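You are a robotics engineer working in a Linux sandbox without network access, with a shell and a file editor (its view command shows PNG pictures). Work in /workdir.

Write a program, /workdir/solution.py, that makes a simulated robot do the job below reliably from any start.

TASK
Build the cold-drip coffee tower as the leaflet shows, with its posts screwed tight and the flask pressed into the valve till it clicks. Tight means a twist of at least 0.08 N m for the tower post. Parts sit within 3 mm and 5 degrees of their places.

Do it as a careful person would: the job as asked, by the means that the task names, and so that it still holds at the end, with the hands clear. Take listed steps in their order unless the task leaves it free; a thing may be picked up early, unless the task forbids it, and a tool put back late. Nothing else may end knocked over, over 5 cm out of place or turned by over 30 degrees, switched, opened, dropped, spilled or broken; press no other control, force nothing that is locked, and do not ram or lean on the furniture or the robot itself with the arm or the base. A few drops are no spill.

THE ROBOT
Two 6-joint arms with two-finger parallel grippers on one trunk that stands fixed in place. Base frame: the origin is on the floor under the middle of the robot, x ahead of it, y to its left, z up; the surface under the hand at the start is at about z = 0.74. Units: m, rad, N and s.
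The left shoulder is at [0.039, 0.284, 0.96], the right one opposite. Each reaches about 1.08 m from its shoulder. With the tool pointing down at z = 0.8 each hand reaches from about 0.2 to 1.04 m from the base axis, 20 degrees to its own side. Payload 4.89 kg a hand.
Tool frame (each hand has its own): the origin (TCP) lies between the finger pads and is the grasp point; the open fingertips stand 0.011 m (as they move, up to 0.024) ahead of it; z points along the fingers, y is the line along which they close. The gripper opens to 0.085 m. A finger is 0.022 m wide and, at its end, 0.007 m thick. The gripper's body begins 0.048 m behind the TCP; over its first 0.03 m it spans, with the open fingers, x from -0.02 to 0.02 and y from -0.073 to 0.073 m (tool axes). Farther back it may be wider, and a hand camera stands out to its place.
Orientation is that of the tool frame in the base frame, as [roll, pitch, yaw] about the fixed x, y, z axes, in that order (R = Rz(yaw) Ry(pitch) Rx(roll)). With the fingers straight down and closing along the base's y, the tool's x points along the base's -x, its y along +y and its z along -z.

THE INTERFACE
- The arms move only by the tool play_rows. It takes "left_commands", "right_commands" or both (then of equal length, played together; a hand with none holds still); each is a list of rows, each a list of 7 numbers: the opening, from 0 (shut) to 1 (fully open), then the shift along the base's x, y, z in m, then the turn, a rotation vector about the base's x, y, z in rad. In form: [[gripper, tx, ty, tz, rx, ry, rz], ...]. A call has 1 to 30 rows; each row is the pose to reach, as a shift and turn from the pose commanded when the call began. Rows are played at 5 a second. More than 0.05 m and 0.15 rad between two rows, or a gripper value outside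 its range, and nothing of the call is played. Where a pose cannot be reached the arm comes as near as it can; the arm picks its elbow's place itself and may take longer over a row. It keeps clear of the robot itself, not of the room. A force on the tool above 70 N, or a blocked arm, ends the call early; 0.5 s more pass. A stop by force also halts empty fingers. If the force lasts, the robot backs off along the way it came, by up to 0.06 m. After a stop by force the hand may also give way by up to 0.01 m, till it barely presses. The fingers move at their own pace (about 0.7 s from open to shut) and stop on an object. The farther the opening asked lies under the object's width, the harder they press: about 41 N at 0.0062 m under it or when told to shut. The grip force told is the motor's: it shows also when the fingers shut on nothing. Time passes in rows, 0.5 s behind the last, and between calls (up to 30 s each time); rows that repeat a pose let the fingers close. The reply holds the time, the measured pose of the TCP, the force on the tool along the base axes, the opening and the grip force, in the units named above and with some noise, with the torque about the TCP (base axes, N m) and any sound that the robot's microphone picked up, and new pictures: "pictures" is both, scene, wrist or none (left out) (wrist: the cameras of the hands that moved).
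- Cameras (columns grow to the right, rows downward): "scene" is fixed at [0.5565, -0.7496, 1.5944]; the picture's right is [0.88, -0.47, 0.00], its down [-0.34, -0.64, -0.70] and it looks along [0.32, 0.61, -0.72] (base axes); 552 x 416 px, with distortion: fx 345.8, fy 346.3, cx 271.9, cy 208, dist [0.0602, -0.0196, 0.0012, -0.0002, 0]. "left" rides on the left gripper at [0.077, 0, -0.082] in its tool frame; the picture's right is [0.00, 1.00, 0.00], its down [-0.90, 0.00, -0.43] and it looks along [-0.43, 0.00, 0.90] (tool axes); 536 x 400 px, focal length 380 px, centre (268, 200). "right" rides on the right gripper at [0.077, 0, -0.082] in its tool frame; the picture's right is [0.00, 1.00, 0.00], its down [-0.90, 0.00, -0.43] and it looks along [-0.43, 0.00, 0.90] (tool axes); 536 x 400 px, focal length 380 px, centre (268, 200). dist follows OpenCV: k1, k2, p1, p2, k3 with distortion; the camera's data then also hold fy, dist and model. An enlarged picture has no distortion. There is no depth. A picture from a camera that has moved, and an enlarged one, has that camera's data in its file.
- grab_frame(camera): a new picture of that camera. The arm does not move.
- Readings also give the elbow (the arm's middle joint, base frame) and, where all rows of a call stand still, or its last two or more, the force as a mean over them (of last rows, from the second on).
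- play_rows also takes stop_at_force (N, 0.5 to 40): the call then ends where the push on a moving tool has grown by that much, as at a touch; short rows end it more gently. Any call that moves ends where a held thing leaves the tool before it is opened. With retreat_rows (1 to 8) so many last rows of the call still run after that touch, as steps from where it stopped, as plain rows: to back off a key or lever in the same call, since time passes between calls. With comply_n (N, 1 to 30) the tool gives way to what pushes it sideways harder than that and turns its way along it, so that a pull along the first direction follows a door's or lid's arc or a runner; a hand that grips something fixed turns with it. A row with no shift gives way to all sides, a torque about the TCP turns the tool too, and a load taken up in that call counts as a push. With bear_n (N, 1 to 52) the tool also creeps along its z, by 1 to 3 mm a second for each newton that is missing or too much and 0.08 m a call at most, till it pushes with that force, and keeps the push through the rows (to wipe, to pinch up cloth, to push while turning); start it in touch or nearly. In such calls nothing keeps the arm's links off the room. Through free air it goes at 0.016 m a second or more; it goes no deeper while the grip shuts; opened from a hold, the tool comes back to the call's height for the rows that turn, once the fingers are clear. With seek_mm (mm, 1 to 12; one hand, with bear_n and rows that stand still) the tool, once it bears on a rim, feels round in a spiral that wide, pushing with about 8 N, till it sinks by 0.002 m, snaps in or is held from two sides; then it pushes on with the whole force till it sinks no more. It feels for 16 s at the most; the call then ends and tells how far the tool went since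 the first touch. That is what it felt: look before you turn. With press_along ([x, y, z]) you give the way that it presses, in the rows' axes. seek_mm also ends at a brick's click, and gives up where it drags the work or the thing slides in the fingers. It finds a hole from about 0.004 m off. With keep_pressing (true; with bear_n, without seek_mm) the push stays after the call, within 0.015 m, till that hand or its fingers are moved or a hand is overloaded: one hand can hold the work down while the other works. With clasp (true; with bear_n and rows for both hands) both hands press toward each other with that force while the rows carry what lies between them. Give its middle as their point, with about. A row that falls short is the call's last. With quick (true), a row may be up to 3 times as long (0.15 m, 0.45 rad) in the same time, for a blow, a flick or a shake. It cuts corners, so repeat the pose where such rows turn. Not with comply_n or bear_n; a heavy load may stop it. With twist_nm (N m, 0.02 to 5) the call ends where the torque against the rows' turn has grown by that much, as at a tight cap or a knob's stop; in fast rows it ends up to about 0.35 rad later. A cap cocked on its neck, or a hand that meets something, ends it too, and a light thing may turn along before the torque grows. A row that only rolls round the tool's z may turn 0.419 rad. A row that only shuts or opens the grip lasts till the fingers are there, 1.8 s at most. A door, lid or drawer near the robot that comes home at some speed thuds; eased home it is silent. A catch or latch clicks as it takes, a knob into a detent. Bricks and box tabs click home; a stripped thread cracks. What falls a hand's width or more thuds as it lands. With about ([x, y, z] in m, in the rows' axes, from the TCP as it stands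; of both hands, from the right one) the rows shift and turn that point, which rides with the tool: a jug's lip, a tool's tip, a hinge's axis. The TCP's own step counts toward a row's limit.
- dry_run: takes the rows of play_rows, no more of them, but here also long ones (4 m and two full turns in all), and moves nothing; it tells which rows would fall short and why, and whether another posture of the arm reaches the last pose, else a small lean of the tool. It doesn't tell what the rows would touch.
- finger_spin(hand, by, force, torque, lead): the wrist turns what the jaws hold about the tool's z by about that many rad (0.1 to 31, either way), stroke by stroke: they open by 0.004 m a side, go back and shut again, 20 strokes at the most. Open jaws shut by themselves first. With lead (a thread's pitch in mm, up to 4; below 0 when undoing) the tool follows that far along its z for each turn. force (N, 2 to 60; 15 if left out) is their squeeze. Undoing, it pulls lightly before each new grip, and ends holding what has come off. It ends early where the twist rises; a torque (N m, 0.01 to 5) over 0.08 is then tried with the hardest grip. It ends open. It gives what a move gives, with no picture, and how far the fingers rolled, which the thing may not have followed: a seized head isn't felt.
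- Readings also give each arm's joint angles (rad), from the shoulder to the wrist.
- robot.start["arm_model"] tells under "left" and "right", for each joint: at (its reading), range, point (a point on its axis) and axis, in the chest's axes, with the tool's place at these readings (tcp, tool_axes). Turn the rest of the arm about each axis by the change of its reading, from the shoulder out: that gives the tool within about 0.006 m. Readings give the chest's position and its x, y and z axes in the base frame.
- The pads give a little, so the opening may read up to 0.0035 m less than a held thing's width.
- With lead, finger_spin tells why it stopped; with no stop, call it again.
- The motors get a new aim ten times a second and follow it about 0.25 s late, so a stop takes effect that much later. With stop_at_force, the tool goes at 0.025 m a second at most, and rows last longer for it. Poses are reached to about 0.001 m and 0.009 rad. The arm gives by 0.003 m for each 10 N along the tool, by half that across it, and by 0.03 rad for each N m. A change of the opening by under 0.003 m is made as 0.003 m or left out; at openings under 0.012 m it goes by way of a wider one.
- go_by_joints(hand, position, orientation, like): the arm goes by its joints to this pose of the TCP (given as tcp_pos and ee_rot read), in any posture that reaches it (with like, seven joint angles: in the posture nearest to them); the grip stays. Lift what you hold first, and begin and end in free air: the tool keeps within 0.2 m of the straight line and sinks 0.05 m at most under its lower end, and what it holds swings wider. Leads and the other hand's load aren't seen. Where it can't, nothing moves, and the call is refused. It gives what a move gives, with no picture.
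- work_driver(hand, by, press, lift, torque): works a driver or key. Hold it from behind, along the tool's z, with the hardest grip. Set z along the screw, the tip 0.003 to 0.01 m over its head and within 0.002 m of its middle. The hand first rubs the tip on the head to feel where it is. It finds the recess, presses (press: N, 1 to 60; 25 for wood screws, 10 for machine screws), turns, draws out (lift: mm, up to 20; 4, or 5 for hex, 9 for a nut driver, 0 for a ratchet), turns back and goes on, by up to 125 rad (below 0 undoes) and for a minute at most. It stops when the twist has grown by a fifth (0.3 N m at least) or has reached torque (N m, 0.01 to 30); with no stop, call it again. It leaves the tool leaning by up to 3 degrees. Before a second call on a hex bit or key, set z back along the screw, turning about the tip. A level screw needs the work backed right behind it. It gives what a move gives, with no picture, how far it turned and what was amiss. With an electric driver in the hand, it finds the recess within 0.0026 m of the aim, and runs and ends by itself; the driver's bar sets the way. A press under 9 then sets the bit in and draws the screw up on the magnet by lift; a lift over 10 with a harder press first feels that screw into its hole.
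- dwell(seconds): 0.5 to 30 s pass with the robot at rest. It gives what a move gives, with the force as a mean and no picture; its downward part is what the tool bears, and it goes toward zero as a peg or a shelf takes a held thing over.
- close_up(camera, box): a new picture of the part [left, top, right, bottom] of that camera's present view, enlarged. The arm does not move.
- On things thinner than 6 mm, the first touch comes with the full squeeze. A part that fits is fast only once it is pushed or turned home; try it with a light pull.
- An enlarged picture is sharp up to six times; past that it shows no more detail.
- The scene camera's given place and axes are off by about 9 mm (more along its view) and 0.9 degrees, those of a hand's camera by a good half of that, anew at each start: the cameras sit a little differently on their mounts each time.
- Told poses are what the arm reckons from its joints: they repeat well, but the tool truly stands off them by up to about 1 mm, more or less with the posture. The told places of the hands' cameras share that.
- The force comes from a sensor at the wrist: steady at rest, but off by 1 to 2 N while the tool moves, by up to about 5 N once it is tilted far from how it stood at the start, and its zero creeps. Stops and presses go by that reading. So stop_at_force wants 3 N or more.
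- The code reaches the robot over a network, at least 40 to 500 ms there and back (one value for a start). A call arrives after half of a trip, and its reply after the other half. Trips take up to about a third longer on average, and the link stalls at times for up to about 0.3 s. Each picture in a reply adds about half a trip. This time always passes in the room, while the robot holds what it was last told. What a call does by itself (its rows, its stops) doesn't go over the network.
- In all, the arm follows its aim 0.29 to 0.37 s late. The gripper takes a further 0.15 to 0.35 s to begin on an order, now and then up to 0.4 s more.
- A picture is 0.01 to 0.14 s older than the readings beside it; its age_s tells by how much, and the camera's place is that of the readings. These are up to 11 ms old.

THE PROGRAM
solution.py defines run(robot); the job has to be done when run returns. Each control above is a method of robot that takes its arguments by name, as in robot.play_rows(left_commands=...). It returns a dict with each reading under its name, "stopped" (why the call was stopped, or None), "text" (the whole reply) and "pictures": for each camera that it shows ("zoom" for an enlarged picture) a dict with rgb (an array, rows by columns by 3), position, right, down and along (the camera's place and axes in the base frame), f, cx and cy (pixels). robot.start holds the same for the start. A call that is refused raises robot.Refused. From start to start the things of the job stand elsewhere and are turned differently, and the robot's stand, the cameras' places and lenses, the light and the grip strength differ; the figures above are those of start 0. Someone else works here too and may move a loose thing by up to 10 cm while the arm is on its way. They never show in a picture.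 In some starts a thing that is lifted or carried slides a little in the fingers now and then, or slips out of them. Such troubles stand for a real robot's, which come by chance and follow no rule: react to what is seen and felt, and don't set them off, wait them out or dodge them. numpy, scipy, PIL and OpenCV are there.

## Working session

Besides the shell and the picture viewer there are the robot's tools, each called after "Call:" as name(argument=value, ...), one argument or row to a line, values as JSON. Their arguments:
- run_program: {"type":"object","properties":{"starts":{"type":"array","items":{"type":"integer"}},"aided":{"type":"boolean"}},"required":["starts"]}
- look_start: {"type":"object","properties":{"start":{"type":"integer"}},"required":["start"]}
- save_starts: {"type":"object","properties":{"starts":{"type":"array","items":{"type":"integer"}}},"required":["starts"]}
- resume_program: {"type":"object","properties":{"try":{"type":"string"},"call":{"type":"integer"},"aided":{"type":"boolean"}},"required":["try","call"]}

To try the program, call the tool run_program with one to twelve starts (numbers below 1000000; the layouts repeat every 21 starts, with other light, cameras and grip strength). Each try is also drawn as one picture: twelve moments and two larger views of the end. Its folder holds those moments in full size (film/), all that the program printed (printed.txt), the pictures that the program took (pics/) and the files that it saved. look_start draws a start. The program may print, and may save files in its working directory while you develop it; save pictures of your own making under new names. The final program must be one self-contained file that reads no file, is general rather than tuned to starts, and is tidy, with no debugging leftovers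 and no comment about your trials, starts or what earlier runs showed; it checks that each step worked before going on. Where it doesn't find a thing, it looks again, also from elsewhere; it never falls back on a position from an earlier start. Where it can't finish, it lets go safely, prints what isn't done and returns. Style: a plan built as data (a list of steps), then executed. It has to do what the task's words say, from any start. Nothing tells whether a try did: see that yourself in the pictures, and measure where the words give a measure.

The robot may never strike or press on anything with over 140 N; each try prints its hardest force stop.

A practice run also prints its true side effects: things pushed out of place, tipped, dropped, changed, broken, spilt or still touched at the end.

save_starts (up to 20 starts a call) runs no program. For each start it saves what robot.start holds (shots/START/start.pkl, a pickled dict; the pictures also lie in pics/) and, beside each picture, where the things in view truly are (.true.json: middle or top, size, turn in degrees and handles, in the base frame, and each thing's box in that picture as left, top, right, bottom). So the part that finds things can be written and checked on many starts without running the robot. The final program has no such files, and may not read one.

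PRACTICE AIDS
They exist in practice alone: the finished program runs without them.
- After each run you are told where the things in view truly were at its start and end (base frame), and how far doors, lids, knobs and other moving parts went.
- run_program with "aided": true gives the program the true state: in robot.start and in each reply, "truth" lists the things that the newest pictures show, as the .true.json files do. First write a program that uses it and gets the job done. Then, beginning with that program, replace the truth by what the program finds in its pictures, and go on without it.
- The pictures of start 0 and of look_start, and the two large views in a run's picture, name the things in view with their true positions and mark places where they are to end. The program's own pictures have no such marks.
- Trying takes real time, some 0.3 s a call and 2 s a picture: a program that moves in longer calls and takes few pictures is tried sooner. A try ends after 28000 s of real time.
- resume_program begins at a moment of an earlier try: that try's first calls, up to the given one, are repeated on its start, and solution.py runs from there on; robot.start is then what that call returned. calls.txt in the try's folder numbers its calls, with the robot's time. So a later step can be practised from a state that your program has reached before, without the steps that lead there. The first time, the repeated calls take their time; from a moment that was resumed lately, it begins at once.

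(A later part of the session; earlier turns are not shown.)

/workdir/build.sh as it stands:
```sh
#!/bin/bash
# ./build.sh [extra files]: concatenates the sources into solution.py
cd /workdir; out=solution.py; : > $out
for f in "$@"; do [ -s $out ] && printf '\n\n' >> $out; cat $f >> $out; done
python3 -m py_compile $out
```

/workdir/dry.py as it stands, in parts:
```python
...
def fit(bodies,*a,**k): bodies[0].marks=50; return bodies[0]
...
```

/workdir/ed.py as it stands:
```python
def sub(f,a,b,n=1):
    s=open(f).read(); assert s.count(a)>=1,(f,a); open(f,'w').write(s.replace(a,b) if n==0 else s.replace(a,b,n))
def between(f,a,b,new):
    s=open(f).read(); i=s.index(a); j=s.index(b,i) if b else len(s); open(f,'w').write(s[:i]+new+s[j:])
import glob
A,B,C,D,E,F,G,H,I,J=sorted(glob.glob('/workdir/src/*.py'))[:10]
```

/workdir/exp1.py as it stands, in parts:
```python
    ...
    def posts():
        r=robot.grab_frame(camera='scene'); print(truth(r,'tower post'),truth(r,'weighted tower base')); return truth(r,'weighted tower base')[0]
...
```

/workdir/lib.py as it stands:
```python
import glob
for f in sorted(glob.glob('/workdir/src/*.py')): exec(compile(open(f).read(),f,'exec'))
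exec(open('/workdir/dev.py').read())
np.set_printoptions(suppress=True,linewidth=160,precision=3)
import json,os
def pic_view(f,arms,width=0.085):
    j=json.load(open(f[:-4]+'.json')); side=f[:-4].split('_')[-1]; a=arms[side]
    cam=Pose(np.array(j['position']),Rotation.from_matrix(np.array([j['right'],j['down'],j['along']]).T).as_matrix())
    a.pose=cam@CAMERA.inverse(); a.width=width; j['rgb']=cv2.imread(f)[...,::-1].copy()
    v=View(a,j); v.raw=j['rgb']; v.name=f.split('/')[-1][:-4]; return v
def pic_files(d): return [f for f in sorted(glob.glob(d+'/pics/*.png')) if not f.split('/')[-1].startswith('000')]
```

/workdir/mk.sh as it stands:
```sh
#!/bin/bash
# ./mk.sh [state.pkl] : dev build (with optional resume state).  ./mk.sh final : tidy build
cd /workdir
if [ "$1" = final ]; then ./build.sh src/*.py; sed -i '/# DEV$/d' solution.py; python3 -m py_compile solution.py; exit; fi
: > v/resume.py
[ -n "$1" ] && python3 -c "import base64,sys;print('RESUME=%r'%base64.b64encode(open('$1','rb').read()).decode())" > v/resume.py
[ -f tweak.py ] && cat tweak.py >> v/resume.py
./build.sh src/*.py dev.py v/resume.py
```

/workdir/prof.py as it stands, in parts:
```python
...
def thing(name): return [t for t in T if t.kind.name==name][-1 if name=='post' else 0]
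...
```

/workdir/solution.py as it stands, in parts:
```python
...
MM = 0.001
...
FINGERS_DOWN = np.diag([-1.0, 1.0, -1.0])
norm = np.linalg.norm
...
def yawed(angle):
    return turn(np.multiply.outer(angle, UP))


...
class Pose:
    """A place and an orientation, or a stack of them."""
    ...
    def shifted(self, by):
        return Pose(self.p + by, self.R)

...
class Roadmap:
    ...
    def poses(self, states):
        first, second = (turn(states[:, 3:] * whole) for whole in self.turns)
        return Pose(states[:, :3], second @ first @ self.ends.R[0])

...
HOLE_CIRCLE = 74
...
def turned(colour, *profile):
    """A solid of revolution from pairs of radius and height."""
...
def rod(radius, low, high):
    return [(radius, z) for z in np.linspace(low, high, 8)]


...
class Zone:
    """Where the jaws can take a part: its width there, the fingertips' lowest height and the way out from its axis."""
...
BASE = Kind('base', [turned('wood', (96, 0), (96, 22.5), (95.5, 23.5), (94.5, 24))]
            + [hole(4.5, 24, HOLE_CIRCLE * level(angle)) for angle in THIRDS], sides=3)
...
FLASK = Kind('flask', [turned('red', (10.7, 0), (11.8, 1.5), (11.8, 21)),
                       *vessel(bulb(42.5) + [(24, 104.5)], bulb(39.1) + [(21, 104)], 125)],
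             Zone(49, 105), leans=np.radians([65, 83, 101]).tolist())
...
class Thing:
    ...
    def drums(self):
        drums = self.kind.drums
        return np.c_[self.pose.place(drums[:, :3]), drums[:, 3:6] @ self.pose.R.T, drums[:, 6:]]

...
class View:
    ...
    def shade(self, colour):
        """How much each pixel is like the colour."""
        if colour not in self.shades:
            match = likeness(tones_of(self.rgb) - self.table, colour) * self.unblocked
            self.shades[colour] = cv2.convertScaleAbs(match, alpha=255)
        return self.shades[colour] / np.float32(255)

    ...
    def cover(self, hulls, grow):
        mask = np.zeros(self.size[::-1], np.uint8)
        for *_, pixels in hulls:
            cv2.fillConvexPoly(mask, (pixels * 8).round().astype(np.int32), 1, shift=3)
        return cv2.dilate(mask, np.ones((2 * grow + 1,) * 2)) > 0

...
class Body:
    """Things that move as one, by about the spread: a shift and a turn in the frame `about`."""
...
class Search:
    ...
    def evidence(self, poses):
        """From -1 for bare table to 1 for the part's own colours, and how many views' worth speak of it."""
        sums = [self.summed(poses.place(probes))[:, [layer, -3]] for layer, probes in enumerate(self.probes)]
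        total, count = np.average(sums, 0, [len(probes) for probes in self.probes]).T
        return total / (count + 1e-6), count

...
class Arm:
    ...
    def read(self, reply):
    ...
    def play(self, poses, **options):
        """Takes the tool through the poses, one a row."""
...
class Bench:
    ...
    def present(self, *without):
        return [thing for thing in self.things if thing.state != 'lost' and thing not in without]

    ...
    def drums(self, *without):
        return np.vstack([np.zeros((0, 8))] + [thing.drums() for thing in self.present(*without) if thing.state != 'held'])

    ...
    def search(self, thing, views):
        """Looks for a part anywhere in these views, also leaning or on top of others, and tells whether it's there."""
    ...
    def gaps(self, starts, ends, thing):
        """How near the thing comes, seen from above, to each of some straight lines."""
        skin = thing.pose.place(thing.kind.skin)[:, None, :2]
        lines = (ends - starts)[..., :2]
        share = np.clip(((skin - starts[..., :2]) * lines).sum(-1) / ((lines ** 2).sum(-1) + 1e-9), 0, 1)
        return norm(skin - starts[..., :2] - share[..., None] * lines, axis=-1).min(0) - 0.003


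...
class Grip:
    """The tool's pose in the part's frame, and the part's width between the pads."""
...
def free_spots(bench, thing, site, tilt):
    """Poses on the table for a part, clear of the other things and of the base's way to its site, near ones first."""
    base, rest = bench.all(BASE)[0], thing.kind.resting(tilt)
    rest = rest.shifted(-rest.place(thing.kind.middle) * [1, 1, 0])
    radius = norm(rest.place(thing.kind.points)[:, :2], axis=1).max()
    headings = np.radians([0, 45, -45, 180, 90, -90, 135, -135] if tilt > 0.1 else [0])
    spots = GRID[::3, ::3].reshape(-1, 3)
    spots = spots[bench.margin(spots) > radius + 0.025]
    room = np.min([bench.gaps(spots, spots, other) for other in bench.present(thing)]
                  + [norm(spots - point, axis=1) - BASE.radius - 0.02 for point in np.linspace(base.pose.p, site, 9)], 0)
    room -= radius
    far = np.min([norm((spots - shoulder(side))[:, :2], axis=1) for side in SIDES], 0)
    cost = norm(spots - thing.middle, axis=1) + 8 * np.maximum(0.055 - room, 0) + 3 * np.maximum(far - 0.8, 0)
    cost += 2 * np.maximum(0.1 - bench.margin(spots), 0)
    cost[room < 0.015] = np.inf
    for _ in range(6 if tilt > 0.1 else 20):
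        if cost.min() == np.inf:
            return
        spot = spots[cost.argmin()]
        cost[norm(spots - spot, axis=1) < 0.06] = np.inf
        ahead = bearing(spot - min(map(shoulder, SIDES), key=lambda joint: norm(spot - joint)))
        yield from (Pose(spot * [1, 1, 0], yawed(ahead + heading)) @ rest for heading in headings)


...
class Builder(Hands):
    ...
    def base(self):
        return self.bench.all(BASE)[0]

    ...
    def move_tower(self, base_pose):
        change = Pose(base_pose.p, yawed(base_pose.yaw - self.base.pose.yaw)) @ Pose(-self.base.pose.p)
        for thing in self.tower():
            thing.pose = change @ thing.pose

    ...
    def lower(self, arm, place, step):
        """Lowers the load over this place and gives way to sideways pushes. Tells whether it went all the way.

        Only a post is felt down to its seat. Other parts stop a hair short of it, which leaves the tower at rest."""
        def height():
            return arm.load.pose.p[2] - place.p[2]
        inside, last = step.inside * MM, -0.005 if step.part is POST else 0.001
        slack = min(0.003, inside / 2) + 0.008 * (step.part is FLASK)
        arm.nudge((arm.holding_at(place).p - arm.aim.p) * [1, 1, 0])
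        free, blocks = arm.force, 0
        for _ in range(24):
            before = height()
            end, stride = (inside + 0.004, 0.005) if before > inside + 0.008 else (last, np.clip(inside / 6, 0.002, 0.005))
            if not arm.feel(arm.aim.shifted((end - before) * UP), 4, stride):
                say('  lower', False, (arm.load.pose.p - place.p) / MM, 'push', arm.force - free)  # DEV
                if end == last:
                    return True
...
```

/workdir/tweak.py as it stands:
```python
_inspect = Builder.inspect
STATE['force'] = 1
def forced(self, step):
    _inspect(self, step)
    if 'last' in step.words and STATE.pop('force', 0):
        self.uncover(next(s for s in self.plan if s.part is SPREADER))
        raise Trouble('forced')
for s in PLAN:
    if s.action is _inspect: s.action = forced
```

Call:
resume_program(
  try="036_start67",
  call=411,
  aided=true,
)

```text
start 67: the program ran to its end; ended at 1781 s after 229 calls; force stops 0; side effects: none; picture: runs/037_start67/film.png
truly, at the start (base frame, m): weighted tower base middle [0.795, 0.004, 0.752], turned -100.0 degrees; brass finial middle [0.951, -0.259, 0.751], turned 46.0 degrees; brass finial middle [0.844, -0.4, 0.751], turned 136.0 degrees; brass finial middle [0.88, -0.326, 0.751], turned 89.0 degrees; large cup holder middle [0.662, 0.255, 0.747], turned -90.0 degrees; small cup holder middle [0.676, 0.452, 0.747], turned 156.0 degrees; glass carafe middle [0.609, -0.141, 0.79], turned 164.0 degrees; china funnel middle [0.615, 0.087, 0.751], turned 37.0 degrees; grounds cup middle [0.636, -0.452, 0.789], turned -177.0 degrees; drip spreader middle [0.767, -0.17, 0.762], turned -26.0 degrees; drip valve middle [0.848, -0.261, 0.766],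 turned -40.0 degrees; flask lid middle [0.957, -0.072, 0.75], turned 172.0 degrees; tower post middle [0.931, 0.336, 0.894], turned -122.0 degrees; tower post middle [0.902, 0.289, 0.894], turned -122.0 degrees; tower post middle [0.873, 0.242, 0.894], turned -122.0 degrees; water flask middle [0.632, -0.312, 0.781], turned 115.0 degrees
truly, at the end (base frame, m): weighted tower base middle [0.701, -0.006, 0.752], turned -107.0 degrees; brass finial middle [0.684, 0.066, 1.053], turned 74.0 degrees; brass finial middle [0.647, -0.057, 1.053], turned 162.0 degrees; brass finial middle [0.772, -0.028, 1.053], turned 64.0 degrees; large cup holder middle [0.719, -0.012, 0.899], turned -107.0 degrees; small cup holder middle [0.687, -0.019, 1.034], turned 133.0 degrees; glass carafe middle [0.701, -0.006, 0.808], turned 171.0 degrees; china funnel middle [0.701, -0.007, 0.861], turned 31.0 degrees; grounds cup middle [0.701, -0.006, 0.937], turned -138.0 degrees; drip spreader middle [0.702, -0.006, 0.983], turned -11.0 degrees; drip valve middle [0.701, -0.005, 1.043], turned -19.0 degrees; flask lid middle [0.701, -0.006, 1.176], turned -178.0 degrees; tower post middle [0.684, 0.066, 0.905], turned -138.0 degrees; tower post middle [0.772, -0.028, 0.905], turned -140.0 degrees; tower post middle [0.647, -0.057, 0.905], turned -131.0 degrees; water flask middle [0.701, -0.005, 1.112], turned 172.0 degrees
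check the funnel a last time: forced
```

```bash
cd /workdir; ls runs | tail -3; grep -v true-est runs/037_start67/log.txt | cut -c1-170 | head -150; cat runs/037_start67/printed.txt
```

```text
036_start70
036_start74
037_start67
411/114 == step 22 check the funnel a last time t 1235.20 cpu 4 MB 99
415/116 inspect 0.69 29 0.76 29 moved 3.58
415/116 take lid left tilt 25.00 over
420/118 locate lid [-0.2 -0.4 -0.0] tilt 0.00 spin -0.00 merits 0.90 0.90
423/118   width 51.80 force [-1.1 -0.6 2.5]
424/119   stands 0.93 [-0.1 -0.2 -0.0] 0.93 0.33 0.92 0.47 0.13
428/120   hold 0.89
431/120 set down lid [0.730 0.190 0.740] 0.00 [0.2 -0.2 -0.6]
433/120 take flask on its valve right tilt 25.00 over
439/122 locate flask on its valve [-0.6 -1.1 0.0] tilt 0.00 spin 0.00 merits 0.45 0.45
442/122   width 47.40 force [1.1 -0.1 0.2]
443/123   stands 0.46 [0.1 0.3 0.1] 0.46 0.23 0.18 0.29 0.30
447/124   hold 0.71
450/124 set down flask on its valve [0.790 -0.200 0.740] 0.00 [-0.8 0.4 0.5]
452/124 take finial left tilt 0.00 under
457/126 locate finial [-0.2 -0.3 -0.0] tilt 0.00 spin 0.00 merits 0.79 0.79
460/126   width 17.60 force [0.3 -0.6 2.0]
461/127   stands 0.91 [-0.4 -0.0 0.0] 0.91 0.43 0.25 0.16 0.29
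465/128   hold 0.85
468/128 set down finial [0.820 0.160 0.740] 0.00 [-0.4 -0.0 0.2]
470/128 take finial right tilt 25.00 over
474/130 locate finial [-0.3 -0.2 -0.0] tilt 0.00 spin -0.00 merits 0.61 0.57
477/130   width 17.60 force [0.3 1.6 0.7]
478/131   stands 0.61 [-0.5 0.1 -0.2] 0.61 0.44 0.38 0.24 0.19
482/132   hold 0.85
485/132 set down finial [0.670 -0.185 0.740] 0.00 [-0.3 -0.5 0.2]
487/132 take finial right tilt 0.00 under
490/134 locate finial [-0.3 0.0 0.0] tilt 0.00 spin 0.00 merits 0.95 0.95
493/134   width 17.60 force [0.3 0.3 -0.6]
494/135   stands 0.76 [-0.9 0.2 -0.0] 0.76 0.34 0.33 0.21 0.29
498/136   hold 0.90
501/136 set down finial [0.655 -0.260 0.740] 0.00 [-0.5 -0.5 0.2]
503/136 take small holder left tilt 0.00 under
508/138 locate small holder [-0.1 -1.1 -0.0] tilt 0.00 spin -0.19 merits 0.96 0.96 0.23 0.24
511/138   width 28.20 force [-0.4 -0.8 2.9]
512/139   stands 0.93 [-0.2 -0.2 0.0] 0.93 0.21 0.20 0.19 0.17
516/140   hold 0.79
519/140 set down small holder [0.670 0.355 0.740] 0.00 [0.1 -0.3 0.5]
521/140 TROUBLE forced 
521/140 == step 14 put the small holder on the posts t 1505.00 cpu 19 MB 127
521/140 take small holder left tilt 0.00 under
525/142 locate small holder [-0.5 -0.3 -0.0] tilt 0.00 spin -0.30 merits 0.91 0.90 0.19 0.35
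528/142   width 28.20 force [-0.3 -0.3 2.6]
529/143   stands 0.67 [-1.6 -0.4 0.0] 0.67 0.76 0.74 0.35 0.46
532/144   hold 0.58
532/144   tower [-0.0 -0.7] 0.16 support 0.80 191
532/144   tower [-0.0 -0.9] 0.21 support 0.80 194
532/144   bearer [-0.0 -0.6] merit 0.72 66
535/144   lower False [-0.0 0.3 30.6] push [-0.2 -0.6 1.1]
536/144   lower False [-0.1 -0.8 1.5] push [-0.6 -1.7 1.4]
539/145 confirm small holder [-0.8 1.0 -0.0] merit 0.96 0.97 38
539/145 == step 15 cap the first post t 1545.20 cpu 22 MB 134
539/145 take finial right tilt 0.00 under
543/147 locate finial [-1.5 -0.5 -0.0] tilt 0.00 spin -0.00 merits 0.91 0.89
546/147   width 17.60 force [0.4 0.6 -0.2]
547/148   stands 0.85 [-0.5 0.2 -0.0] 0.85 0.22 0.30 0.16 0.29
550/149   hold 0.87
550/149   tower [-0.1 0.5] -0.15 support 0.68 232
550/149   tower [-0.0 0.6] -0.26 support 0.69 232
550/149   bearer [-0.5 -0.4] merit 0.76 31
553/149   lower False [0.3 -0.3 16.2] push [0.580 -0.140 0.880]
554/149   lower False [0.739 0.398 0.901] push [0.480 0.660 0.880]
557/150 confirm finial [-0.2 -0.2 0.0] merit 0.91 0.90 29
557/150 == step 16 cap the second post t 1586.80 cpu 25 MB 134
557/150 take finial right tilt 12.00 over
561/152 locate finial [0.5 -1.2 -0.0] tilt 0.00 spin -0.00 merits 0.60 0.56
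564/152   width 17.90 force [1.4 1.0 0.2]
565/153   stands 0.87 [-0.6 0.2 -0.1] 0.87 0.38 0.34 0.28 0.47
568/154   hold 0.93
568/154   tower [-0.3 -0.3] 0.30 support 0.78 301
568/154   tower [-0.3 -0.3] 0.40 support 0.78 300
568/154   bearer [0.1 -0.3] merit 0.81 16
571/154   lower False [0.7 0.6 15.9] push [-1.1 0.1 0.5]
573/154   lower True [0.3 0.2 9.5] push [-1.0 0.5 1.8]
574/154   lower False [-0.1 0.1 0.7] push [-1.3 -0.7 0.8]
577/155 confirm finial [0.4 -0.3 -0.0] merit 0.77 0.73 30
577/155 == step 17 cap the third post t 1628.10 cpu 27 MB 134
577/155 take finial left tilt 0.00 under
582/157 locate finial [-0.6 0.3 -0.0] tilt 0.00 spin 0.00 merits 0.85 0.85
585/157   width 17.60 force [-0.2 -0.8 2.6]
586/158   stands 1.00 [-0.3 -0.2 0.0] 1.00 0.53 0.37 0.28 0.31
589/159   hold 0.93
589/159   tower [0.2 -0.4] -0.06 support 0.66 209
589/159   tower [0.3 -0.7] -0.17 support 0.66 209
589/159   bearer [-0.1 0.3] merit 0.71 28
592/159   lower False [-0.1 0.3 16.7] push [0.780 0.300 0.900]
593/159   lower False [-0.1 -0.3 0.6] push [0.2 -0.5 0.5]
596/160 confirm finial [0.2 0.5 -0.0] merit 0.82 0.82 28
596/160 == step 18 put the valve in the small holder t 1673.50 cpu 30 MB 134
596/160 take flask on its valve right tilt 25.00 over
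601/162 locate flask on its valve [0.1 -0.0 0.0] tilt 0.00 spin -0.00 merits 0.79 0.79
604/162   width 47.40 force [0.8 0.6 0.1]
605/163   stands 0.58 [-0.4 0.5 -0.2] 0.58 0.35 0.39 0.17 0.12
608/164   hold 0.75
608/164   tower [-0.1 0.2] -0.08 support 0.56 96
608/164   tower [-0.6 0.8] -0.30 support 0.58 97
608/164   bearer [0.1 -0.1] merit 0.89 22
611/164   lower False [-0.6 1.1 28.1] push [0.1 1.1 0.8]
612/164   lower False [-0.7 1.0 1.0] push [-0.6 -0.0 0.7]
615/165 confirm flask on its valve [0.8 0.9 0.0] merit 0.41 0.21 198
615/165 == step 21 put the lid on the flask t 1718.20 cpu 32 MB 134
615/165 take lid left tilt 25.00 over
621/167 locate lid [0.2 -0.3 -0.0] tilt 0.00 spin 0.00 merits 1.00 1.00
624/167   width 51.80 force [-0.7 -0.8 1.6]
625/168   stands 0.93 [0.0 -0.1 0.0] 0.93 0.28 0.41 0.30 0.17
628/169   hold 0.83
628/169   tower [-0.1 0.1] -0.11 support 0.62 123
628/169   tower [-0.1 0.1] -0.20 support 0.62 123
628/169   bearer [0.5 -0.4] merit 0.43 29
631/169   lower False [-0.1 0.1 13.1] push [-0.5 -0.4 -0.1]
632/169   lower False [-0.0 0.5 0.6] push [0.6 0.5 1.7]
635/170 confirm lid [0.4 0.3 -0.0] merit 0.89 0.96 23
635/170 == step 22 check the funnel a last time t 1766.50 cpu 34 MB 134
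639/172 inspect 0.49 29 0.57 32 moved 2.05
639/172 == step 23 move the hands clear t 1776.40 cpu 35 MB 134
check the funnel a last time: forced
```

View /workdir/runs/037_start67/film.png

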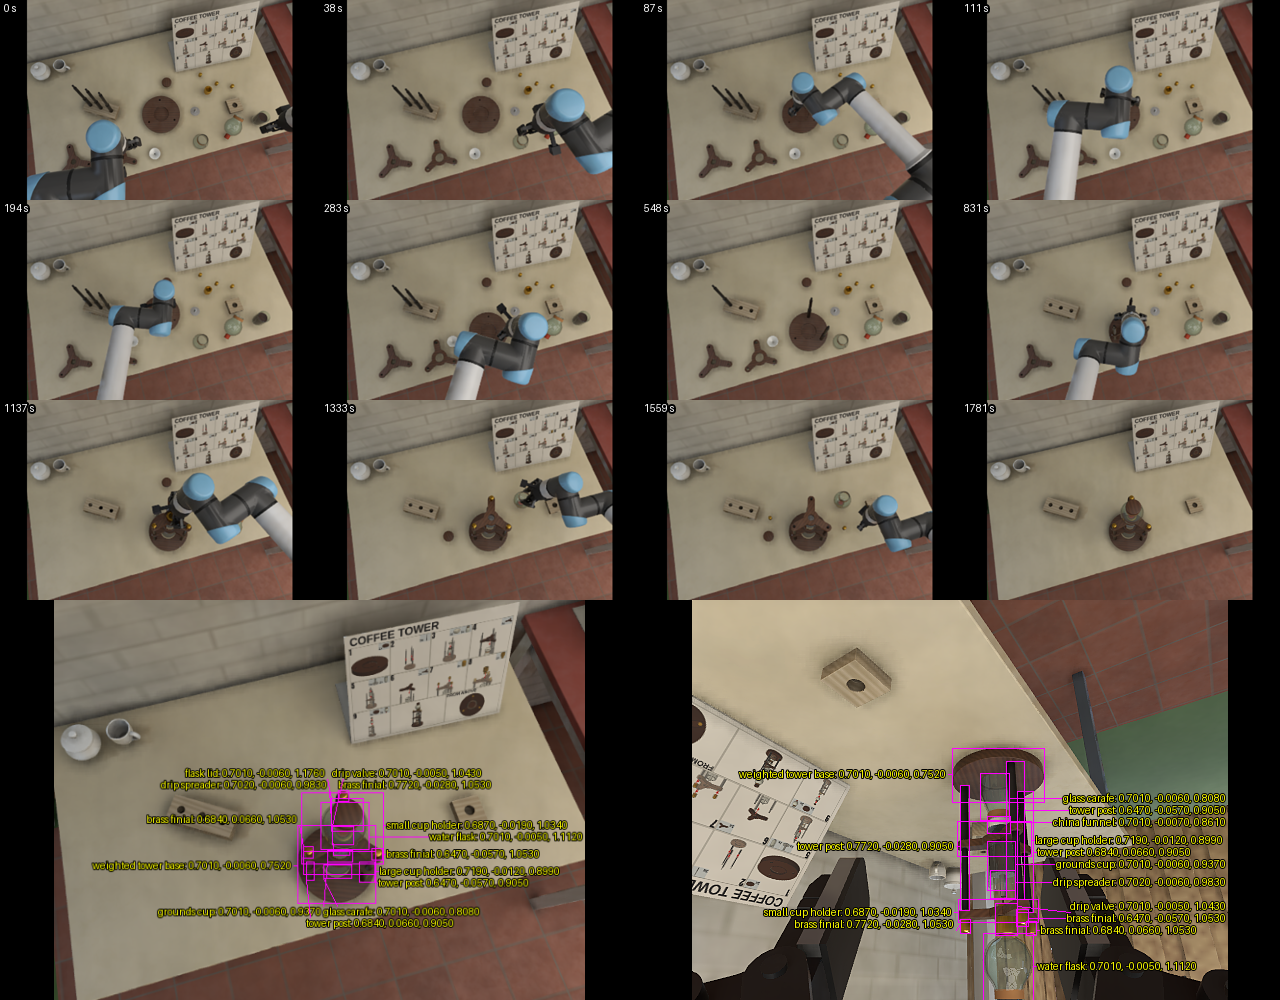

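```bash
cd /workdir; export OMP_NUM_THREADS=1; cp tweak.py v/tweak37.py; rm tweak.py; ./mk.sh final; rm -rf v/src_038; cp -r src v/src_038; wc solution.py; head -30 solution.py; echo; awk 'length>120{print FILENAME": "FNR": "length}' solution.py | wc -l;  awk 'length>125{print FNR": "length}' solution.py; grep -n -E "DEV|STATE|say\(|show\(|truth|open\(|pickle" solution.py; python3 - <<'EOF'
import ast,re
s=open('/workdir/solution.py').read(); t=ast.parse(s)
names=set()
for n in ast.walk(t):
    if isinstance(n,(ast.Import,ast.ImportFrom)):
        for a in n.names: names.add((a.asname or a.name).split('.')[0])
    if isinstance(n,(ast.FunctionDef,ast.ClassDef)): names.add(n.name)
for n in t.body:
    if isinstance(n,ast.Assign):
        for x in ast.walk(n.targets[0]):
            if isinstance(x,ast.Name): names.add(x.id)
print('used once:',[n for n in sorted(names) if len(re.findall(r'\b%s\b'%n,s))<2 and not n.startswith('__')])
import builtins
defined=set(dir(builtins))|names|{a.arg for n in ast.walk(t) if isinstance(n,ast.arguments) for a in n.args+n.kwonlyargs+[x for x in (n.vararg,n.kwarg) if x]}|{n.id for n in ast.walk(t) if isinstance(n,ast.Name) and isinstance(n.ctx,ast.Store)}|{n.name for n in ast.walk(t) if isinstance(n,ast.ExceptHandler)}
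print('undefined:',{n.id for n in ast.walk(t) if isinstance(n,ast.Name) and isinstance(n.ctx,ast.Load)}-defined)
for f in ast.walk(t):
    if isinstance(f,ast.FunctionDef):
        st={n.id for n in ast.walk(f) if isinstance(n,ast.Name) and isinstance(n.ctx,ast.Store)}|{a.arg for a in f.args.args}
        ld={n.id for n in ast.walk(f) if isinstance(n,ast.Name) and isinstance(n.ctx,ast.Load)}
        u=st-ld-{'_','self','step'}
        if u: print('unused local',f.name,u)
EOF
```

```text
  2284  13584 114522 solution.py
"""Builds the cold-drip coffee tower of the leaflet with two arms and their hand cameras."""
import heapq
from collections import Counter
from contextlib import suppress
from dataclasses import dataclass, field, replace
from functools import cache, cached_property
from itertools import chain, islice, permutations, product

import cv2
import numpy as np
from scipy.ndimage import gaussian_filter1d, map_coordinates
from scipy.optimize import least_squares
from scipy.spatial.transform import Rotation, Slerp

# ---------------------------------------------------------------- frames

MM = 0.001
TABLE = 0.74
UP = np.array([0.0, 0.0, 1.0])
FINGERS_DOWN = np.diag([-1.0, 1.0, -1.0])
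norm = np.linalg.norm


class Trouble(Exception):
    """A step did not go as planned."""


def turn(vector):
    return Rotation.from_rotvec(vector).as_matrix()


17
285:    def is_open(self, a, b):
303:        way = cheapest_chain(costs, lambda i, j: self.is_open(states[i], states[j]))
309:        if not risk and self.is_open(*ends):
330:            if not is_open(before, node):
used once: ['least_squares', 'map_coordinates']
undefined: set()
unused local study {'views'}
```

```bash
cd /workdir; cat src/a* src/b*; df -h /workdir | tail -1; free -m | head -2
```

```text
"""Builds the cold-drip coffee tower of the leaflet with two arms and their hand cameras."""
import heapq
from collections import Counter
from contextlib import suppress
from dataclasses import dataclass, field, replace
from functools import cache, cached_property
from itertools import chain, islice, permutations, product

import cv2
import numpy as np
from scipy.ndimage import gaussian_filter1d, map_coordinates
from scipy.optimize import least_squares
from scipy.spatial.transform import Rotation, Slerp

# ---------------------------------------------------------------- frames

MM = 0.001
TABLE = 0.74
UP = np.array([0.0, 0.0, 1.0])
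FINGERS_DOWN = np.diag([-1.0, 1.0, -1.0])
norm = np.linalg.norm


class Trouble(Exception):
    """A step did not go as planned."""


def turn(vector):
    return Rotation.from_rotvec(vector).as_matrix()


def turn_of(matrix):
    return Rotation.from_matrix(matrix).as_rotvec()


def yawed(angle):
    return turn(np.multiply.outer(angle, UP))


def pitched(angle):
    return turn(np.multiply.outer(angle, [0.0, -1.0, 0.0]))


def level(angle):
    return np.array([np.cos(angle), np.sin(angle), 0.0])


def bearing(vector):
    return np.arctan2(vector[1], vector[0])


def wrapped(angle, period=2 * np.pi):
    return (angle + period / 2) % period - period / 2


def combinations(*ranges):
    return [grid.ravel() for grid in np.meshgrid(*ranges)]


def swing(start, end):
    """The smallest rotation that takes one unit vector to another."""
    axis = np.cross(start, end)
    if norm(axis) < 1e-9:
        return np.eye(3) if start @ end > 0 else turn([np.pi, 0, 0])
    return turn(axis / norm(axis) * np.arctan2(norm(axis), start @ end))


@dataclass
class Pose:
    """A place and an orientation, or a stack of them."""
    p: np.ndarray
    R: np.ndarray = field(default_factory=lambda: np.eye(3))

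    def __matmul__(self, other):
        return Pose(self.p + np.einsum('...ij,...j->...i', self.R, other.p), self.R @ other.R)

    def __getitem__(self, index):
        return Pose(self.p[index], self.R[index])

    def inverse(self):
        back = np.swapaxes(self.R, -1, -2)
        return Pose(-np.einsum('...ij,...j->...i', back, self.p), back)

    def shifted(self, by):
        return Pose(self.p + by, self.R)

    def spun(self, angles):
        """Turned about its own z."""
        return self @ Pose(np.zeros(np.shape(angles) + (3,)), yawed(angles))

    def place(self, points):
        return np.asarray(points) @ np.swapaxes(self.R, -1, -2) + (self.p if self.p.ndim == 1 else self.p[:, None])

    @property
    def axis(self):
        return self.R[..., 2]

    @property
    def yaw(self):
        return bearing(self.R[:, 0])

    @property
    def tilt(self):
        return np.arccos(np.clip(self.R[2, 2], -1, 1))


def stacked(poses):
    return Pose(np.array([pose.p for pose in poses]), np.array([pose.R for pose in poses]))


# ---------------------------------------------------------------- the robot's shape and reach

SIDES = {'left': 1.0, 'right': -1.0}
SHOULDER = np.array([0.06, -0.42, 0.96])
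UPPER_ARM, FOREARM, WRIST_ASIDE, WRIST_LINK, TOOL_LENGTH = 0.425, 0.392, 0.134, 0.100, 0.242
JOINT_LOW = np.array([-2.5, -1.2, 0.30, -0.9, 0.50, -2.88])
JOINT_HIGH = np.array([2.5, 1.8, 2.62, 4.6, 2.64, 2.88])
FULL_OPENING = 0.085
CAMERA = Pose(np.array([0.077, 0.0, -0.082]), pitched(np.arcsin(0.43)) @ yawed(np.pi / 2))
LINK_RADII = np.array([0.058] * 4 + [0.066] + [0.041] * 7)


def shoulder(side):
    return SHOULDER * [1, -SIDES[side], 1]


def posture(side, tools):
    """Joint angles (nan where out of reach) and the middles of the spheres that make up the links."""
    mirror = np.array([1.0, -SIDES[side], 1.0])
    R = tools.R * np.outer(mirror, mirror)
    z = R[:, :, 2]
    wrist = tools.p * mirror - TOOL_LENGTH * z - SHOULDER
    with np.errstate(invalid='ignore'):
        pan = np.arctan2(wrist[:, 1], wrist[:, 0]) - np.arcsin(WRIST_ASIDE / np.hypot(wrist[:, 0], wrist[:, 1]))
        ahead = np.stack([np.cos(pan), np.sin(pan), 0 * pan], 1)
        aside = np.cross(UP, ahead)
        pitch = np.arctan2((z * ahead).sum(1), -z[:, 2])
        link = np.cos(pitch)[:, None] * ahead + np.sin(pitch)[:, None] * UP
        knuckle = wrist - WRIST_LINK * link
        out, high = (knuckle * ahead).sum(1), knuckle[:, 2]
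        bend = np.arccos((out ** 2 + high ** 2 - UPPER_ARM ** 2 - FOREARM ** 2) / (2 * UPPER_ARM * FOREARM))
        lean = np.arctan2(out, high) - np.arctan2(FOREARM * np.sin(bend), UPPER_ARM + FOREARM * np.cos(bend))
        joints = np.stack([pan, lean, bend, lean + bend + pitch, np.arccos(np.clip((z * aside).sum(1), -1, 1)),
                           np.arctan2((link * R[:, :, 1]).sum(1), -(link * R[:, :, 0]).sum(1))], 1)
    elbow = UPPER_ARM * (np.sin(lean)[:, None] * ahead + np.cos(lean)[:, None] * UP) + 0.007 * aside
    end = knuckle - 0.127 * aside
    middles = [end + share * (elbow - end) for share in (0.12, 0.26, 0.42, 0.6)]
    middles += [end + offset * aside for offset in (0, 0.035, 0.07)]
    middles += [knuckle + offset * link for offset in (-0.025, 0.015, 0.055)] + [wrist, wrist - 0.025 * z]
    return joints, (np.stack(middles, 1) + SHOULDER) * mirror


def joint_slack(joints):
    return np.nan_to_num(np.minimum(joints - JOINT_LOW, JOINT_HIGH - joints).min(1), nan=-1.0)


def fingertip(opening):
    """How far the fingertips stand ahead of the tool's origin."""
    return np.sqrt(0.05715 ** 2 - (opening / 2 - 0.0057) ** 2) - 0.0327


def hand_spheres(opening, closing=0.0):
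    """Rows of x, y, z and radius in the tool's frame, with the fingers as long as they get in closing by so much."""
    half, tip = opening / 2 / MM, fingertip(opening - closing) / MM
    spheres = [(0, 0, z, 39) for z in (-135, -160, -190, -215)]
    spheres += [(0, y, z, 18) for y, z in ((0, -66), (-24, -88), (24, -88))] + [(0, y, -84, 12) for y in (-43, 43)]
    spheres += [(28 * np.cos(a), 28 * np.sin(a), -114, 10) for a in np.arange(0.4, 6.3, 0.785)]
    spheres += [(-46, y, z, 10) for y in (-10, 10) for z in (-92, -115)]
    spheres += [(80, 0, -103, 20), (55, 0, -116, 8)]
    for sign in (-1, 1):
        spheres += [(x, sign * (half + 3.5), tip - 3.5, 3.8) for x in (-7.5, 7.5)]
        spheres += [(x, sign * (half + 7), tip - back, 7) for x in (-4, 4) for back in (14, 30)]
        spheres += [(x, sign * (half + 10), tip - 46, 9) for x in (-8, 8)]
        low, high = np.array([half + 28, tip - 52]), np.array([58 + half / 7, -68 - half / 2.2])
        inner = np.linspace([12.7, -77], [half + 7, tip - 45], 4)
        spheres += [(x, sign * y, z, 8) for y, z in (low, (low + high) / 2, high) for x in (-7, 7)]
        spheres += [(x, sign * y, z, 8) for y, z in inner[1:3] for x in (-11, 11)]
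        y, z = (low + high + inner[0] + inner[3]) / 4
        spheres.append((0, sign * y, z, 12))
    return np.array(spheres, float) * MM


def padded(spheres, margin):
    """The hand with a margin around all that lies behind its pads."""
    return spheres + np.outer(spheres[:, 2] < -0.02, [0, 0, 0, margin])


def depth_outside(points, drums, far=0.1):
    """Distance of points from the nearest of some cylinders (rows of middle, axis, radius and half length), up to far."""
    flat = np.ascontiguousarray(points.reshape(-1, 3).T, np.float32)
    aside = drums[:, :3] - drums[:, :3].clip(flat.min(1, initial=9), flat.max(1, initial=-9))
    near = drums[norm(aside, axis=1) < far + norm(drums[:, 6:], axis=1)]
    middles, axes, radii, half_lengths = np.split(np.float32(near), [3, 6, 7], 1)
    along = axes @ flat - (middles * axes).sum(1, keepdims=True)
    squared = -2 * middles @ flat + (flat ** 2).sum(0) + (middles ** 2).sum(1, keepdims=True)
    out, over = np.sqrt(np.abs(squared - along ** 2)) - radii, np.abs(along) - half_lengths
    depth = np.sqrt(np.maximum(out, 0) ** 2 + np.maximum(over, 0) ** 2) + np.minimum(np.maximum(out, over), 0)
    return depth.min(0, initial=far).reshape(points.shape[:-1])


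@dataclass
class Space:
    """What an arm has to keep clear of, and the spheres that ride with its tool."""
    side: str
    drums: np.ndarray
    spheres: np.ndarray

    def clearance(self, tools):
        """The smallest gap at each of the poses; -1 where the arm can't take the pose."""
        joints, links = posture(self.side, tools)
        gaps = np.full(len(joints), -1.0)
        radii = np.r_[self.spheres[:, 3], LINK_RADII]
        usable = np.flatnonzero(joint_slack(joints) > 0)
        for part in np.array_split(usable, len(usable) // 40 + 1):
            hand = tools[part].place(self.spheres[:, :3])
            depth = np.hstack([np.minimum(depth_outside(points, self.drums), points[..., 2] - TABLE)
                               for points in (hand, links[part])])
            own = norm(hand[:, :, None] - links[part, None, :5], axis=-1) - self.spheres[:, 3:] - LINK_RADII[:5]
            gaps[part] = np.minimum((depth - radii).min(1), own.min((1, 2)))
        return gaps


# ---------------------------------------------------------------- routes

ROOMY = 0.025


def straight(start, end, step=0.01):
    count = int(max(norm(end.p - start.p) / step, norm(turn_of(end.R @ start.R.T)) / 0.1)) + 2
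    share = np.linspace(0, 1, count)[:, None]
    return Pose(start.p + share * (end.p - start.p), turn(share * turn_of(end.R @ start.R.T)) @ start.R)


def turnings(side, ends, loaded):
    """Pairs of turns that together take the tool from one end to the other. A load stays upright if it can."""
    change, joints = ends.R[1] @ ends.R[0].T, posture(side, ends)[0]
    natural = SIDES[side] * np.nan_to_num(np.diff(joints[:, 5] - joints[:, 0])[0])

    def twists(rotation, axis):
        angles = turn_of(rotation) @ axis + 2 * np.pi * np.arange(-1, 2)
        return np.outer(sorted(angles, key=lambda angle: abs(angle - natural)), axis)

    lean, swivel = turn_of(swing(change.T @ UP, UP)), turn_of(swing(*ends.axis))
    upright = [(lean, twist) for twist in twists(change @ turn(-lean), UP)]
    rolling = twists(turn(-swivel) @ change, -ends.axis[0])[0], swivel
    if not loaded:
        return [rolling, upright[0]]
    return [upright[0], rolling, upright[1]] if norm(lean) > 1 else upright[:1]


def find_route(space, start, goal, risk=None):
    """A clear chain of tool poses. With a load, the risk tells how much each place counts for a metre of the way."""
    ends = stacked([start, goal])
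    for turns in turnings(space.side, ends, bool(risk)):
        route = Roadmap(space, ends, turns).route(risk)
        if route:
            return route
    raise Trouble('no clear way for the %s arm' % space.side)


class Roadmap:
    """Ways between two tool poses. A state is the tool's place and the share of the turns that is done."""

    def __init__(self, space, ends, turns):
        self.space, self.ends, self.turns = space, ends, turns
        self.scale = np.array([1, 1, 1, 0.08 * norm(turns, axis=1).sum()])
        self.end_gaps, self.room = space.clearance(ends), ROOMY

    def poses(self, states):
        first, second = (turn(states[:, 3:] * whole) for whole in self.turns)
        return Pose(states[:, :3], second @ first @ self.ends.R[0])

    def is_clear(self, states):
        need = np.full(len(states), self.room)
        for end, gap in zip(self.ends.p, self.end_gaps):
            need = np.minimum(need, max(gap - 0.002, -0.004) + 0.2 * norm(states[:, :3] - end, axis=1))
        return self.space.clearance(self.poses(states)) >= need

    def between(self, a, b):
        count = int(max(norm(b[:3] - a[:3]) / 0.012, abs(b[3] - a[3]) * self.scale[3] / 0.008)) + 1
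        return np.linspace(a, b, count + 1)[1:]

    def is_open(self, a, b):
        return self.is_clear(self.between(a, b)).all()

    def waypoints(self, spread, random):
        """States above the two ends and the line between them, and all around."""
        low, high = self.ends.p.min(0), self.ends.p.max(0)
        line = [[*place[:2], low[2] + rise, share] for place in np.linspace(*self.ends.p, 6) for share in (0, 0.5, 1)
                for rise in (0, 0.04, 0.1, 0.2, high[2] - low[2] + 0.03, high[2] - low[2] + 0.15)]
        cloud = random.uniform([*(low - spread), -0.2], [*(high + spread), 1.2], (250, 4))
        cloud[:, 2:] = cloud[:, 2:].clip([low[2], 0], [np.inf, 1])
        states = np.vstack([line, cloud[(cloud[:, 0] > 0.42) & (cloud[:, 0] < max(0.95, high[0]))]])
        return states[self.is_clear(states)][:200]

    def way_through(self, states, risk, longest):
        """The states along the cheapest way from the first to the second by links up to that long, if there is one."""
        weights = risk(states[:, :3]) if risk else np.ones(len(states))
        lengths = norm((states[:, None] - states) * self.scale, axis=-1)
        costs = np.where(lengths < longest, lengths * (weights[:, None] + weights) / 2 + 0.02, np.inf)
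        way = cheapest_chain(costs, lambda i, j: self.is_open(states[i], states[j]))
        return [states[0], *chain(*(self.between(states[i], states[j]) for i, j in zip(way, way[1:])))] if way else []

    def route(self, risk):
        """Finds a way by short links, and then cuts its corners."""
        ends, random = np.c_[self.ends.p, [0, 1]], np.random.default_rng(0)
        if not risk and self.is_open(*ends):
            return self.poses(np.vstack([ends[0], self.between(*ends)]))
        for spread, self.room in ((0.08, ROOMY), (0.2, ROOMY), (0.1, 0.012), (0.3, 0.007)):
            way = self.way_through(np.vstack([ends, self.waypoints(spread, random)]), risk, 0.25)
            if way:
                return self.poses(np.array(self.way_through(np.vstack([ends, *way[3:-3:3]]), risk, np.inf) or way))
        return None


def cheapest_chain(costs, is_open, budget=1200):
    """A* from node 0 to node 1 over all links, which are only checked when they are needed."""
    to_go = costs[:, 1] * (np.arange(len(costs)) != 1)
    for _ in range(8):
        to_go = (costs + to_go).min(1).clip(None, to_go)
    queue, came_from = [(0.0, 0.0, 0, None)], {}
    while queue and budget:
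        _, so_far, node, before = heapq.heappop(queue)
        if node in came_from:
            continue
        if before is not None:
            budget -= 1
            if not is_open(before, node):
                continue
        came_from[node] = before
        if node == 1:
            way = [1]
            while way[0]:
                way.insert(0, came_from[way[0]])
            return way
        for other in set(np.flatnonzero(costs[node] + to_go < np.inf)) - set(came_from):
            total = so_far + costs[node, other]
            heapq.heappush(queue, (total + 1.2 * to_go[other], total, other, node))
    return None

/dev/vda        252G  7.4G   74G  10% /
               total        used        free      shared  buff/cache   available
Mem:            3984         340        3689          13         158        3644
```

```bash
cd /workdir; awk 'length>120{print FNR": "$0}' solution.py; echo; grep -n "#" solution.py | grep -v "# ------"
```

```text
191:     """Distance of points from the nearest of some cylinders (rows of middle, axis, radius and half length), up to far."""
345: # ---------------------------------------------------------------- the parts (measures in mm, z up from the lowest point)
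475:                      turned('black', *rod(6.5, 134.5, 269), (5.5, 270)), turned('black', (4, 270), (4, 295.5), (2.7, 297)),
479: FUNNEL = Kind('funnel', [turned('white', (20.3, 0), (20.3, 7)), turned('white', (27, 7), (27, 21), (26, 22))], Zone(54, 4))
484: SPREADER = Kind('spreader', [turned('steel', (24, 0), (24, 3)), turned('steel', (6, 3), (6, 43), (5, 44))], Zone(12, 26))
660:                 if piece.colour in ('hole', 'step', 'glass') or other is thing and (piece is solid or piece.colour == 'tan'):
759:                 hits[index].extend(np.c_[(np.abs(misses) < 1.5) & (clarity * hue > 0.35), (np.abs(misses) < 1) * clarity])
851:             explained |= view.cover([hull for hull in hulls if hull[1].colour == colour], 3) & (view.shade(colour) > 0.1)
1041:         self.play(Pose(axis + shifts, yawed(sizes / (HOLE_CIRCLE * MM) * np.sin(phases * 4 / 3))) @ self.aim.shifted(-axis))
1108:         return np.vstack([np.zeros((0, 8))] + [thing.drums() for thing in self.present(*without) if thing.state != 'held'])
1238:     return Grip(tool, zone.width * MM, kind.zones.index(zone) / 2 + abs(tilt) * (0.6 if flip else 1.2) + (10 - bite) / 5)
1273:         """The side on which the empty hand comes or goes: from behind to take a part, but from above among the posts."""
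1349:                   + [norm(spots - point, axis=1) - BASE.radius - 0.02 for point in np.linspace(base.pose.p, site, 9)], 0)
1404:         (0.6, 0.45, FINGERS_DOWN), (0.6, 0.13, FINGERS_DOWN), (0.82, 0.1, yawed(-0.35 * sign) @ far), (0.84, 0.42, far))]
1869:             self.move_tower(poses[gaussian_filter1d(sum(search.evidence(poses @ post)[0] for post in posts), 2).argmax()])
2088:             end, stride = (inside + 0.004, 0.005) if before > inside + 0.008 else (last, np.clip(inside / 6, 0.002, 0.005))
2171:         upright, free = (fit([Body([replace(thing)], spread, Pose(thing.middle))], views, self.bench.present(thing), reaches)

529:# Lowest and highest log brightness, red less green and blue less green, each beside the table's own.
1675:# Ways of fitting the tower: each stage has the spread of the shift and of the turn, and its reaches in pixels.
```

```bash
cd /workdir; export OMP_NUM_THREADS=1; cat > v/e2.py <<'EOF'
exec(open('ed.py').read())
sub(A,"import gaussian_filter1d, map_coordinates\nfrom scipy.optimize import least_squares\n","import gaussian_filter1d\n")
sub(B,'"""Distance of points from the nearest of some cylinders (rows of middle, axis, radius and half length), up to far."""','"""Distance of points, up to far, from the nearest cylinder (rows of middle, axis, radius and half length)."""')
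sub(C,"the parts (measures in mm, z up from the lowest point)","the parts (in mm, z up from the lowest point)")
sub(C,"""turned('black', *rod(6.5, 134.5, 269), (5.5, 270)), turned('black', (4, 270), (4, 295.5), (2.7, 297)),
""","""turned('black', *rod(6.5, 134.5, 269), (5.5, 270)),
                     turned('black', (4, 270), (4, 295.5), (2.7, 297)),
""")
sub(C,"(27, 21), (26, 22))], Zone(54, 4))","(27, 21), (26, 22))],\n              Zone(54, 4))")
sub(C,"(6, 43), (5, 44))], Zone(12, 26))","(6, 43), (5, 44))],\n                Zone(12, 26))")
sub(D,"""                if piece.colour in ('hole', 'step', 'glass') or other is thing and (piece is solid or piece.colour == 'tan'):
                    continue
""","""                own = other is thing and (piece is solid or piece.colour == 'tan')
                if own or piece.colour in ('hole', 'step', 'glass'):
                    continue
""")
sub(D,"""                hits[index].extend(np.c_[(np.abs(misses) < 1.5) & (clarity * hue > 0.35), (np.abs(misses) < 1) * clarity])
""","""                supported = (np.abs(misses) < 1.5) & (clarity * hue > 0.35)
                hits[index].extend(np.c_[supported, (np.abs(misses) < 1) * clarity])
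""")
sub(D,"""            explained |= view.cover([hull for hull in hulls if hull[1].colour == colour], 3) & (view.shade(colour) > 0.1)
""","""            of_colour = [hull for hull in hulls if hull[1].colour == colour]
            explained |= view.cover(of_colour, 3) & (view.shade(colour) > 0.1)
""")
sub(E,"""        self.play(Pose(axis + shifts, yawed(sizes / (HOLE_CIRCLE * MM) * np.sin(phases * 4 / 3))) @ self.aim.shifted(-axis))
""","""        turns = yawed(sizes / (HOLE_CIRCLE * MM) * np.sin(phases * 4 / 3))
        self.play(Pose(axis + shifts, turns) @ self.aim.shifted(-axis))
""")
sub(F,"""        return np.vstack([np.zeros((0, 8))] + [thing.drums() for thing in self.present(*without) if thing.state != 'held'])
""","""        standing = [thing.drums() for thing in self.present(*without) if thing.state != 'held']
        return np.vstack([np.zeros((0, 8))] + standing)
""")
sub(G,"""    return Grip(tool, zone.width * MM, kind.zones.index(zone) / 2 + abs(tilt) * (0.6 if flip else 1.2) + (10 - bite) / 5)
""","""    cost = kind.zones.index(zone) / 2 + abs(tilt) * (0.6 if flip else 1.2) + (10 - bite) / 5
    return Grip(tool, zone.width * MM, cost)
""")
sub(G,'"""The side on which the empty hand comes or goes: from behind to take a part, but from above among the posts."""','"""Where the empty hand comes from or goes to: behind when it takes a part, but above among the posts."""')
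sub(G,"""    room = np.min([bench.gaps(spots, spots, other) for other in bench.present(thing)]
                  + [norm(spots - point, axis=1) - BASE.radius - 0.02 for point in np.linspace(base.pose.p, site, 9)], 0)
    room -= radius
""","""    from_way = [norm(spots - point, axis=1) - BASE.radius - 0.02 for point in np.linspace(base.pose.p, site, 9)]
    room = np.min([bench.gaps(spots, spots, other) for other in bench.present(thing)] + from_way, 0) - radius
""")
sub(H,"""        (0.6, 0.45, FINGERS_DOWN), (0.6, 0.13, FINGERS_DOWN), (0.82, 0.1, yawed(-0.35 * sign) @ far), (0.84, 0.42, far))]
""","""        (0.6, 0.45, FINGERS_DOWN), (0.6, 0.13, FINGERS_DOWN),
        (0.82, 0.1, yawed(-0.35 * sign) @ far), (0.84, 0.42, far))]
""")
sub(I,"""            self.move_tower(poses[gaussian_filter1d(sum(search.evidence(poses @ post)[0] for post in posts), 2).argmax()])
""","""            evidence = sum(search.evidence(poses @ post)[0] for post in posts)
            self.move_tower(poses[gaussian_filter1d(evidence, 2).argmax()])
""")
sub(I,"""            end, stride = (inside + 0.004, 0.005) if before > inside + 0.008 else (last, np.clip(inside / 6, 0.002, 0.005))
""","""            end, stride = (inside + 0.004, 0.005) if before > inside + 0.008 else (last, fine)
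""")
sub(I,"""        slack = min(0.003, inside / 2) + 0.008 * (step.part is FLASK)
""","""        slack, fine = min(0.003, inside / 2) + 0.008 * (step.part is FLASK), np.clip(inside / 6, 0.002, 0.005)
""")
sub(I,"""        upright, free = (fit([Body([replace(thing)], spread, Pose(thing.middle))], views, self.bench.present(thing), reaches)
""","""        others = self.bench.present(thing)
        upright, free = (fit([Body([replace(thing)], spread, Pose(thing.middle))], views, others, reaches)
""")
EOF
python3 v/e2.py; ./mk.sh final; awk 'length>120{print FNR": "$0}' solution.py; cat dry.py | head -60; grep -n -E "least_squares|map_coord" dev.py lib.py dry.py
```

```text
"""Offline walk through the whole plan with a kinematic stand-in for the robot and blank pictures."""
exec(open('plan_test.py').read().split('def desc')[0])
import os,traceback
class Fake:
    class Refused(Exception): pass
    def __init__(s,start):
        s.pose={k:Pose(np.array(start[k+'_tcp_pos']),Rotation.from_euler('xyz',start[k+'_ee_rot']).as_matrix()) for k in SIDES}; s.w={k:.085 for k in SIDES}; s.t=0; s.start=s.reply(); s.least=1
    def reply(s,**more):
        r=dict(stopped=None,text='',time_s=s.t,pictures={k:dict(rgb=np.full((400,536,3),130,np.uint8),f=380,cx=268,cy=200) for k in SIDES})
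        for k in SIDES: r.update({k+'_tcp_pos':s.pose[k].p,k+'_ee_rot':Rotation.from_matrix(s.pose[k].R).as_euler('xyz'),k+'_ft_force':np.zeros(3),k+'_ft_torque':np.zeros(3),k+'_gripper_width':s.w[k]})
        r.update(more); return r
    def play_rows(s,**k):
        side='left' if 'left_commands' in k else 'right'; rows=np.array(k[side+'_commands']); assert 1<=len(rows)<=30
        P=Pose(s.pose[side].p+rows[:,1:4],turn(rows[:,4:])@s.pose[side].R); allp=np.vstack([s.pose[side].p,P.p]); allR=np.concatenate([s.pose[side].R[None],P.R])
        assert norm(np.diff(allp,axis=0),axis=1).max()<0.05 and norm(turn_of(allR[1:]@np.swapaxes(allR[:-1],1,2)),axis=1).max()<0.15
        s.least=min(s.least,joint_slack(posture(side,P)[0]).min())
        s.pose[side]=P[-1]; o=rows[-1,0]*.085; s.t+=len(rows)*.2+1
        if abs(o-s.o.get(side,-1))>1e-9: s.w[side]=o+SQUEEZE if s.closing else o
        s.o[side]=o; return s.reply(heard='click')
    o={}; closing=False
    def finger_spin(s,**k): return s.reply(stopped='torque asked',**{'fingers rolled':18.4})
Body.merit=property(lambda s:0.8); Body.found=property(lambda s:True); View.lacks=lambda s,t:False
def fit(bodies,*a,**k): bodies[0].marks=50; return bodies[0]
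def show(*a): pass
def remember(a): pass
def trace(*a): pass
def note(*a): pass
def checkpoint(*a): pass
Bench.search=lambda s,t,v:True
so=Arm.set_opening
def set_opening(a,o): R.closing=sys._getframe(1).f_code.co_name=='take' and o<a.opening; so(a,o); R.closing=False
Arm.set_opening=set_opening
fe=Arm.feel
def feel(a,goal,force=5,stride=.005): fe(a,goal.shifted(UP*{.002:.008,.0015:.008}.get(stride,0)),force,stride); return stride in(.002,.0015)
Arm.feel=feel
class Imprint:
    agreement=1; is_lost=False
    def __init__(s,*a): pass
    def follow(s,v): return Pose(np.zeros(3))
def lower(s,arm,place,slack): arm.shift(arm.holding_at(place)); return True
Builder.press=lambda s,a:None
Builder.lower=lower; Builder.gauge=lambda *a:None
tk=Hands.take
def take(s,t,m): OUT.append('%s %s%d%s'%(t.kind.name[:3],m.side[0],np.degrees(np.arccos(-m.grip.tool.R[2,2])).round(),'u' if m.grip.tool.R[2,0]<=0 else 'o')); return tk(s,t,m)
Hands.take=take
def survey(s,step):
    for arm in s.arms.values(): arm.shift(Pose(np.r_[arm.pose.p[:2],max(SAFE_HEIGHT,arm.pose.p[2])],arm.pose.R),0.04); arm.table_tint=np.zeros(2)
    s.bench=bench_of(S)
    for t in s.bench.things:
        if t.kind is FLASK: t.pose=t.settled(stances(FLASK))[0]
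    s.park(*s.arms.values())
PLAN[0].action=survey
def restore(b): pass
for S in map(int,sys.argv[1:]):
    R=Fake(pickle.load(open('shots/%d/start.pkl'%S,'rb'))); R.o={}; OUT=[]; t0=time.process_time(); print('==',S,flush=True)
    try: run(R)
    except Exception: traceback.print_exc()
    print('  ',', '.join(OUT),'| sim %.0f cpu %.0f slack %.2f'%(R.t,time.process_time()-t0,R.least),flush=True)
```

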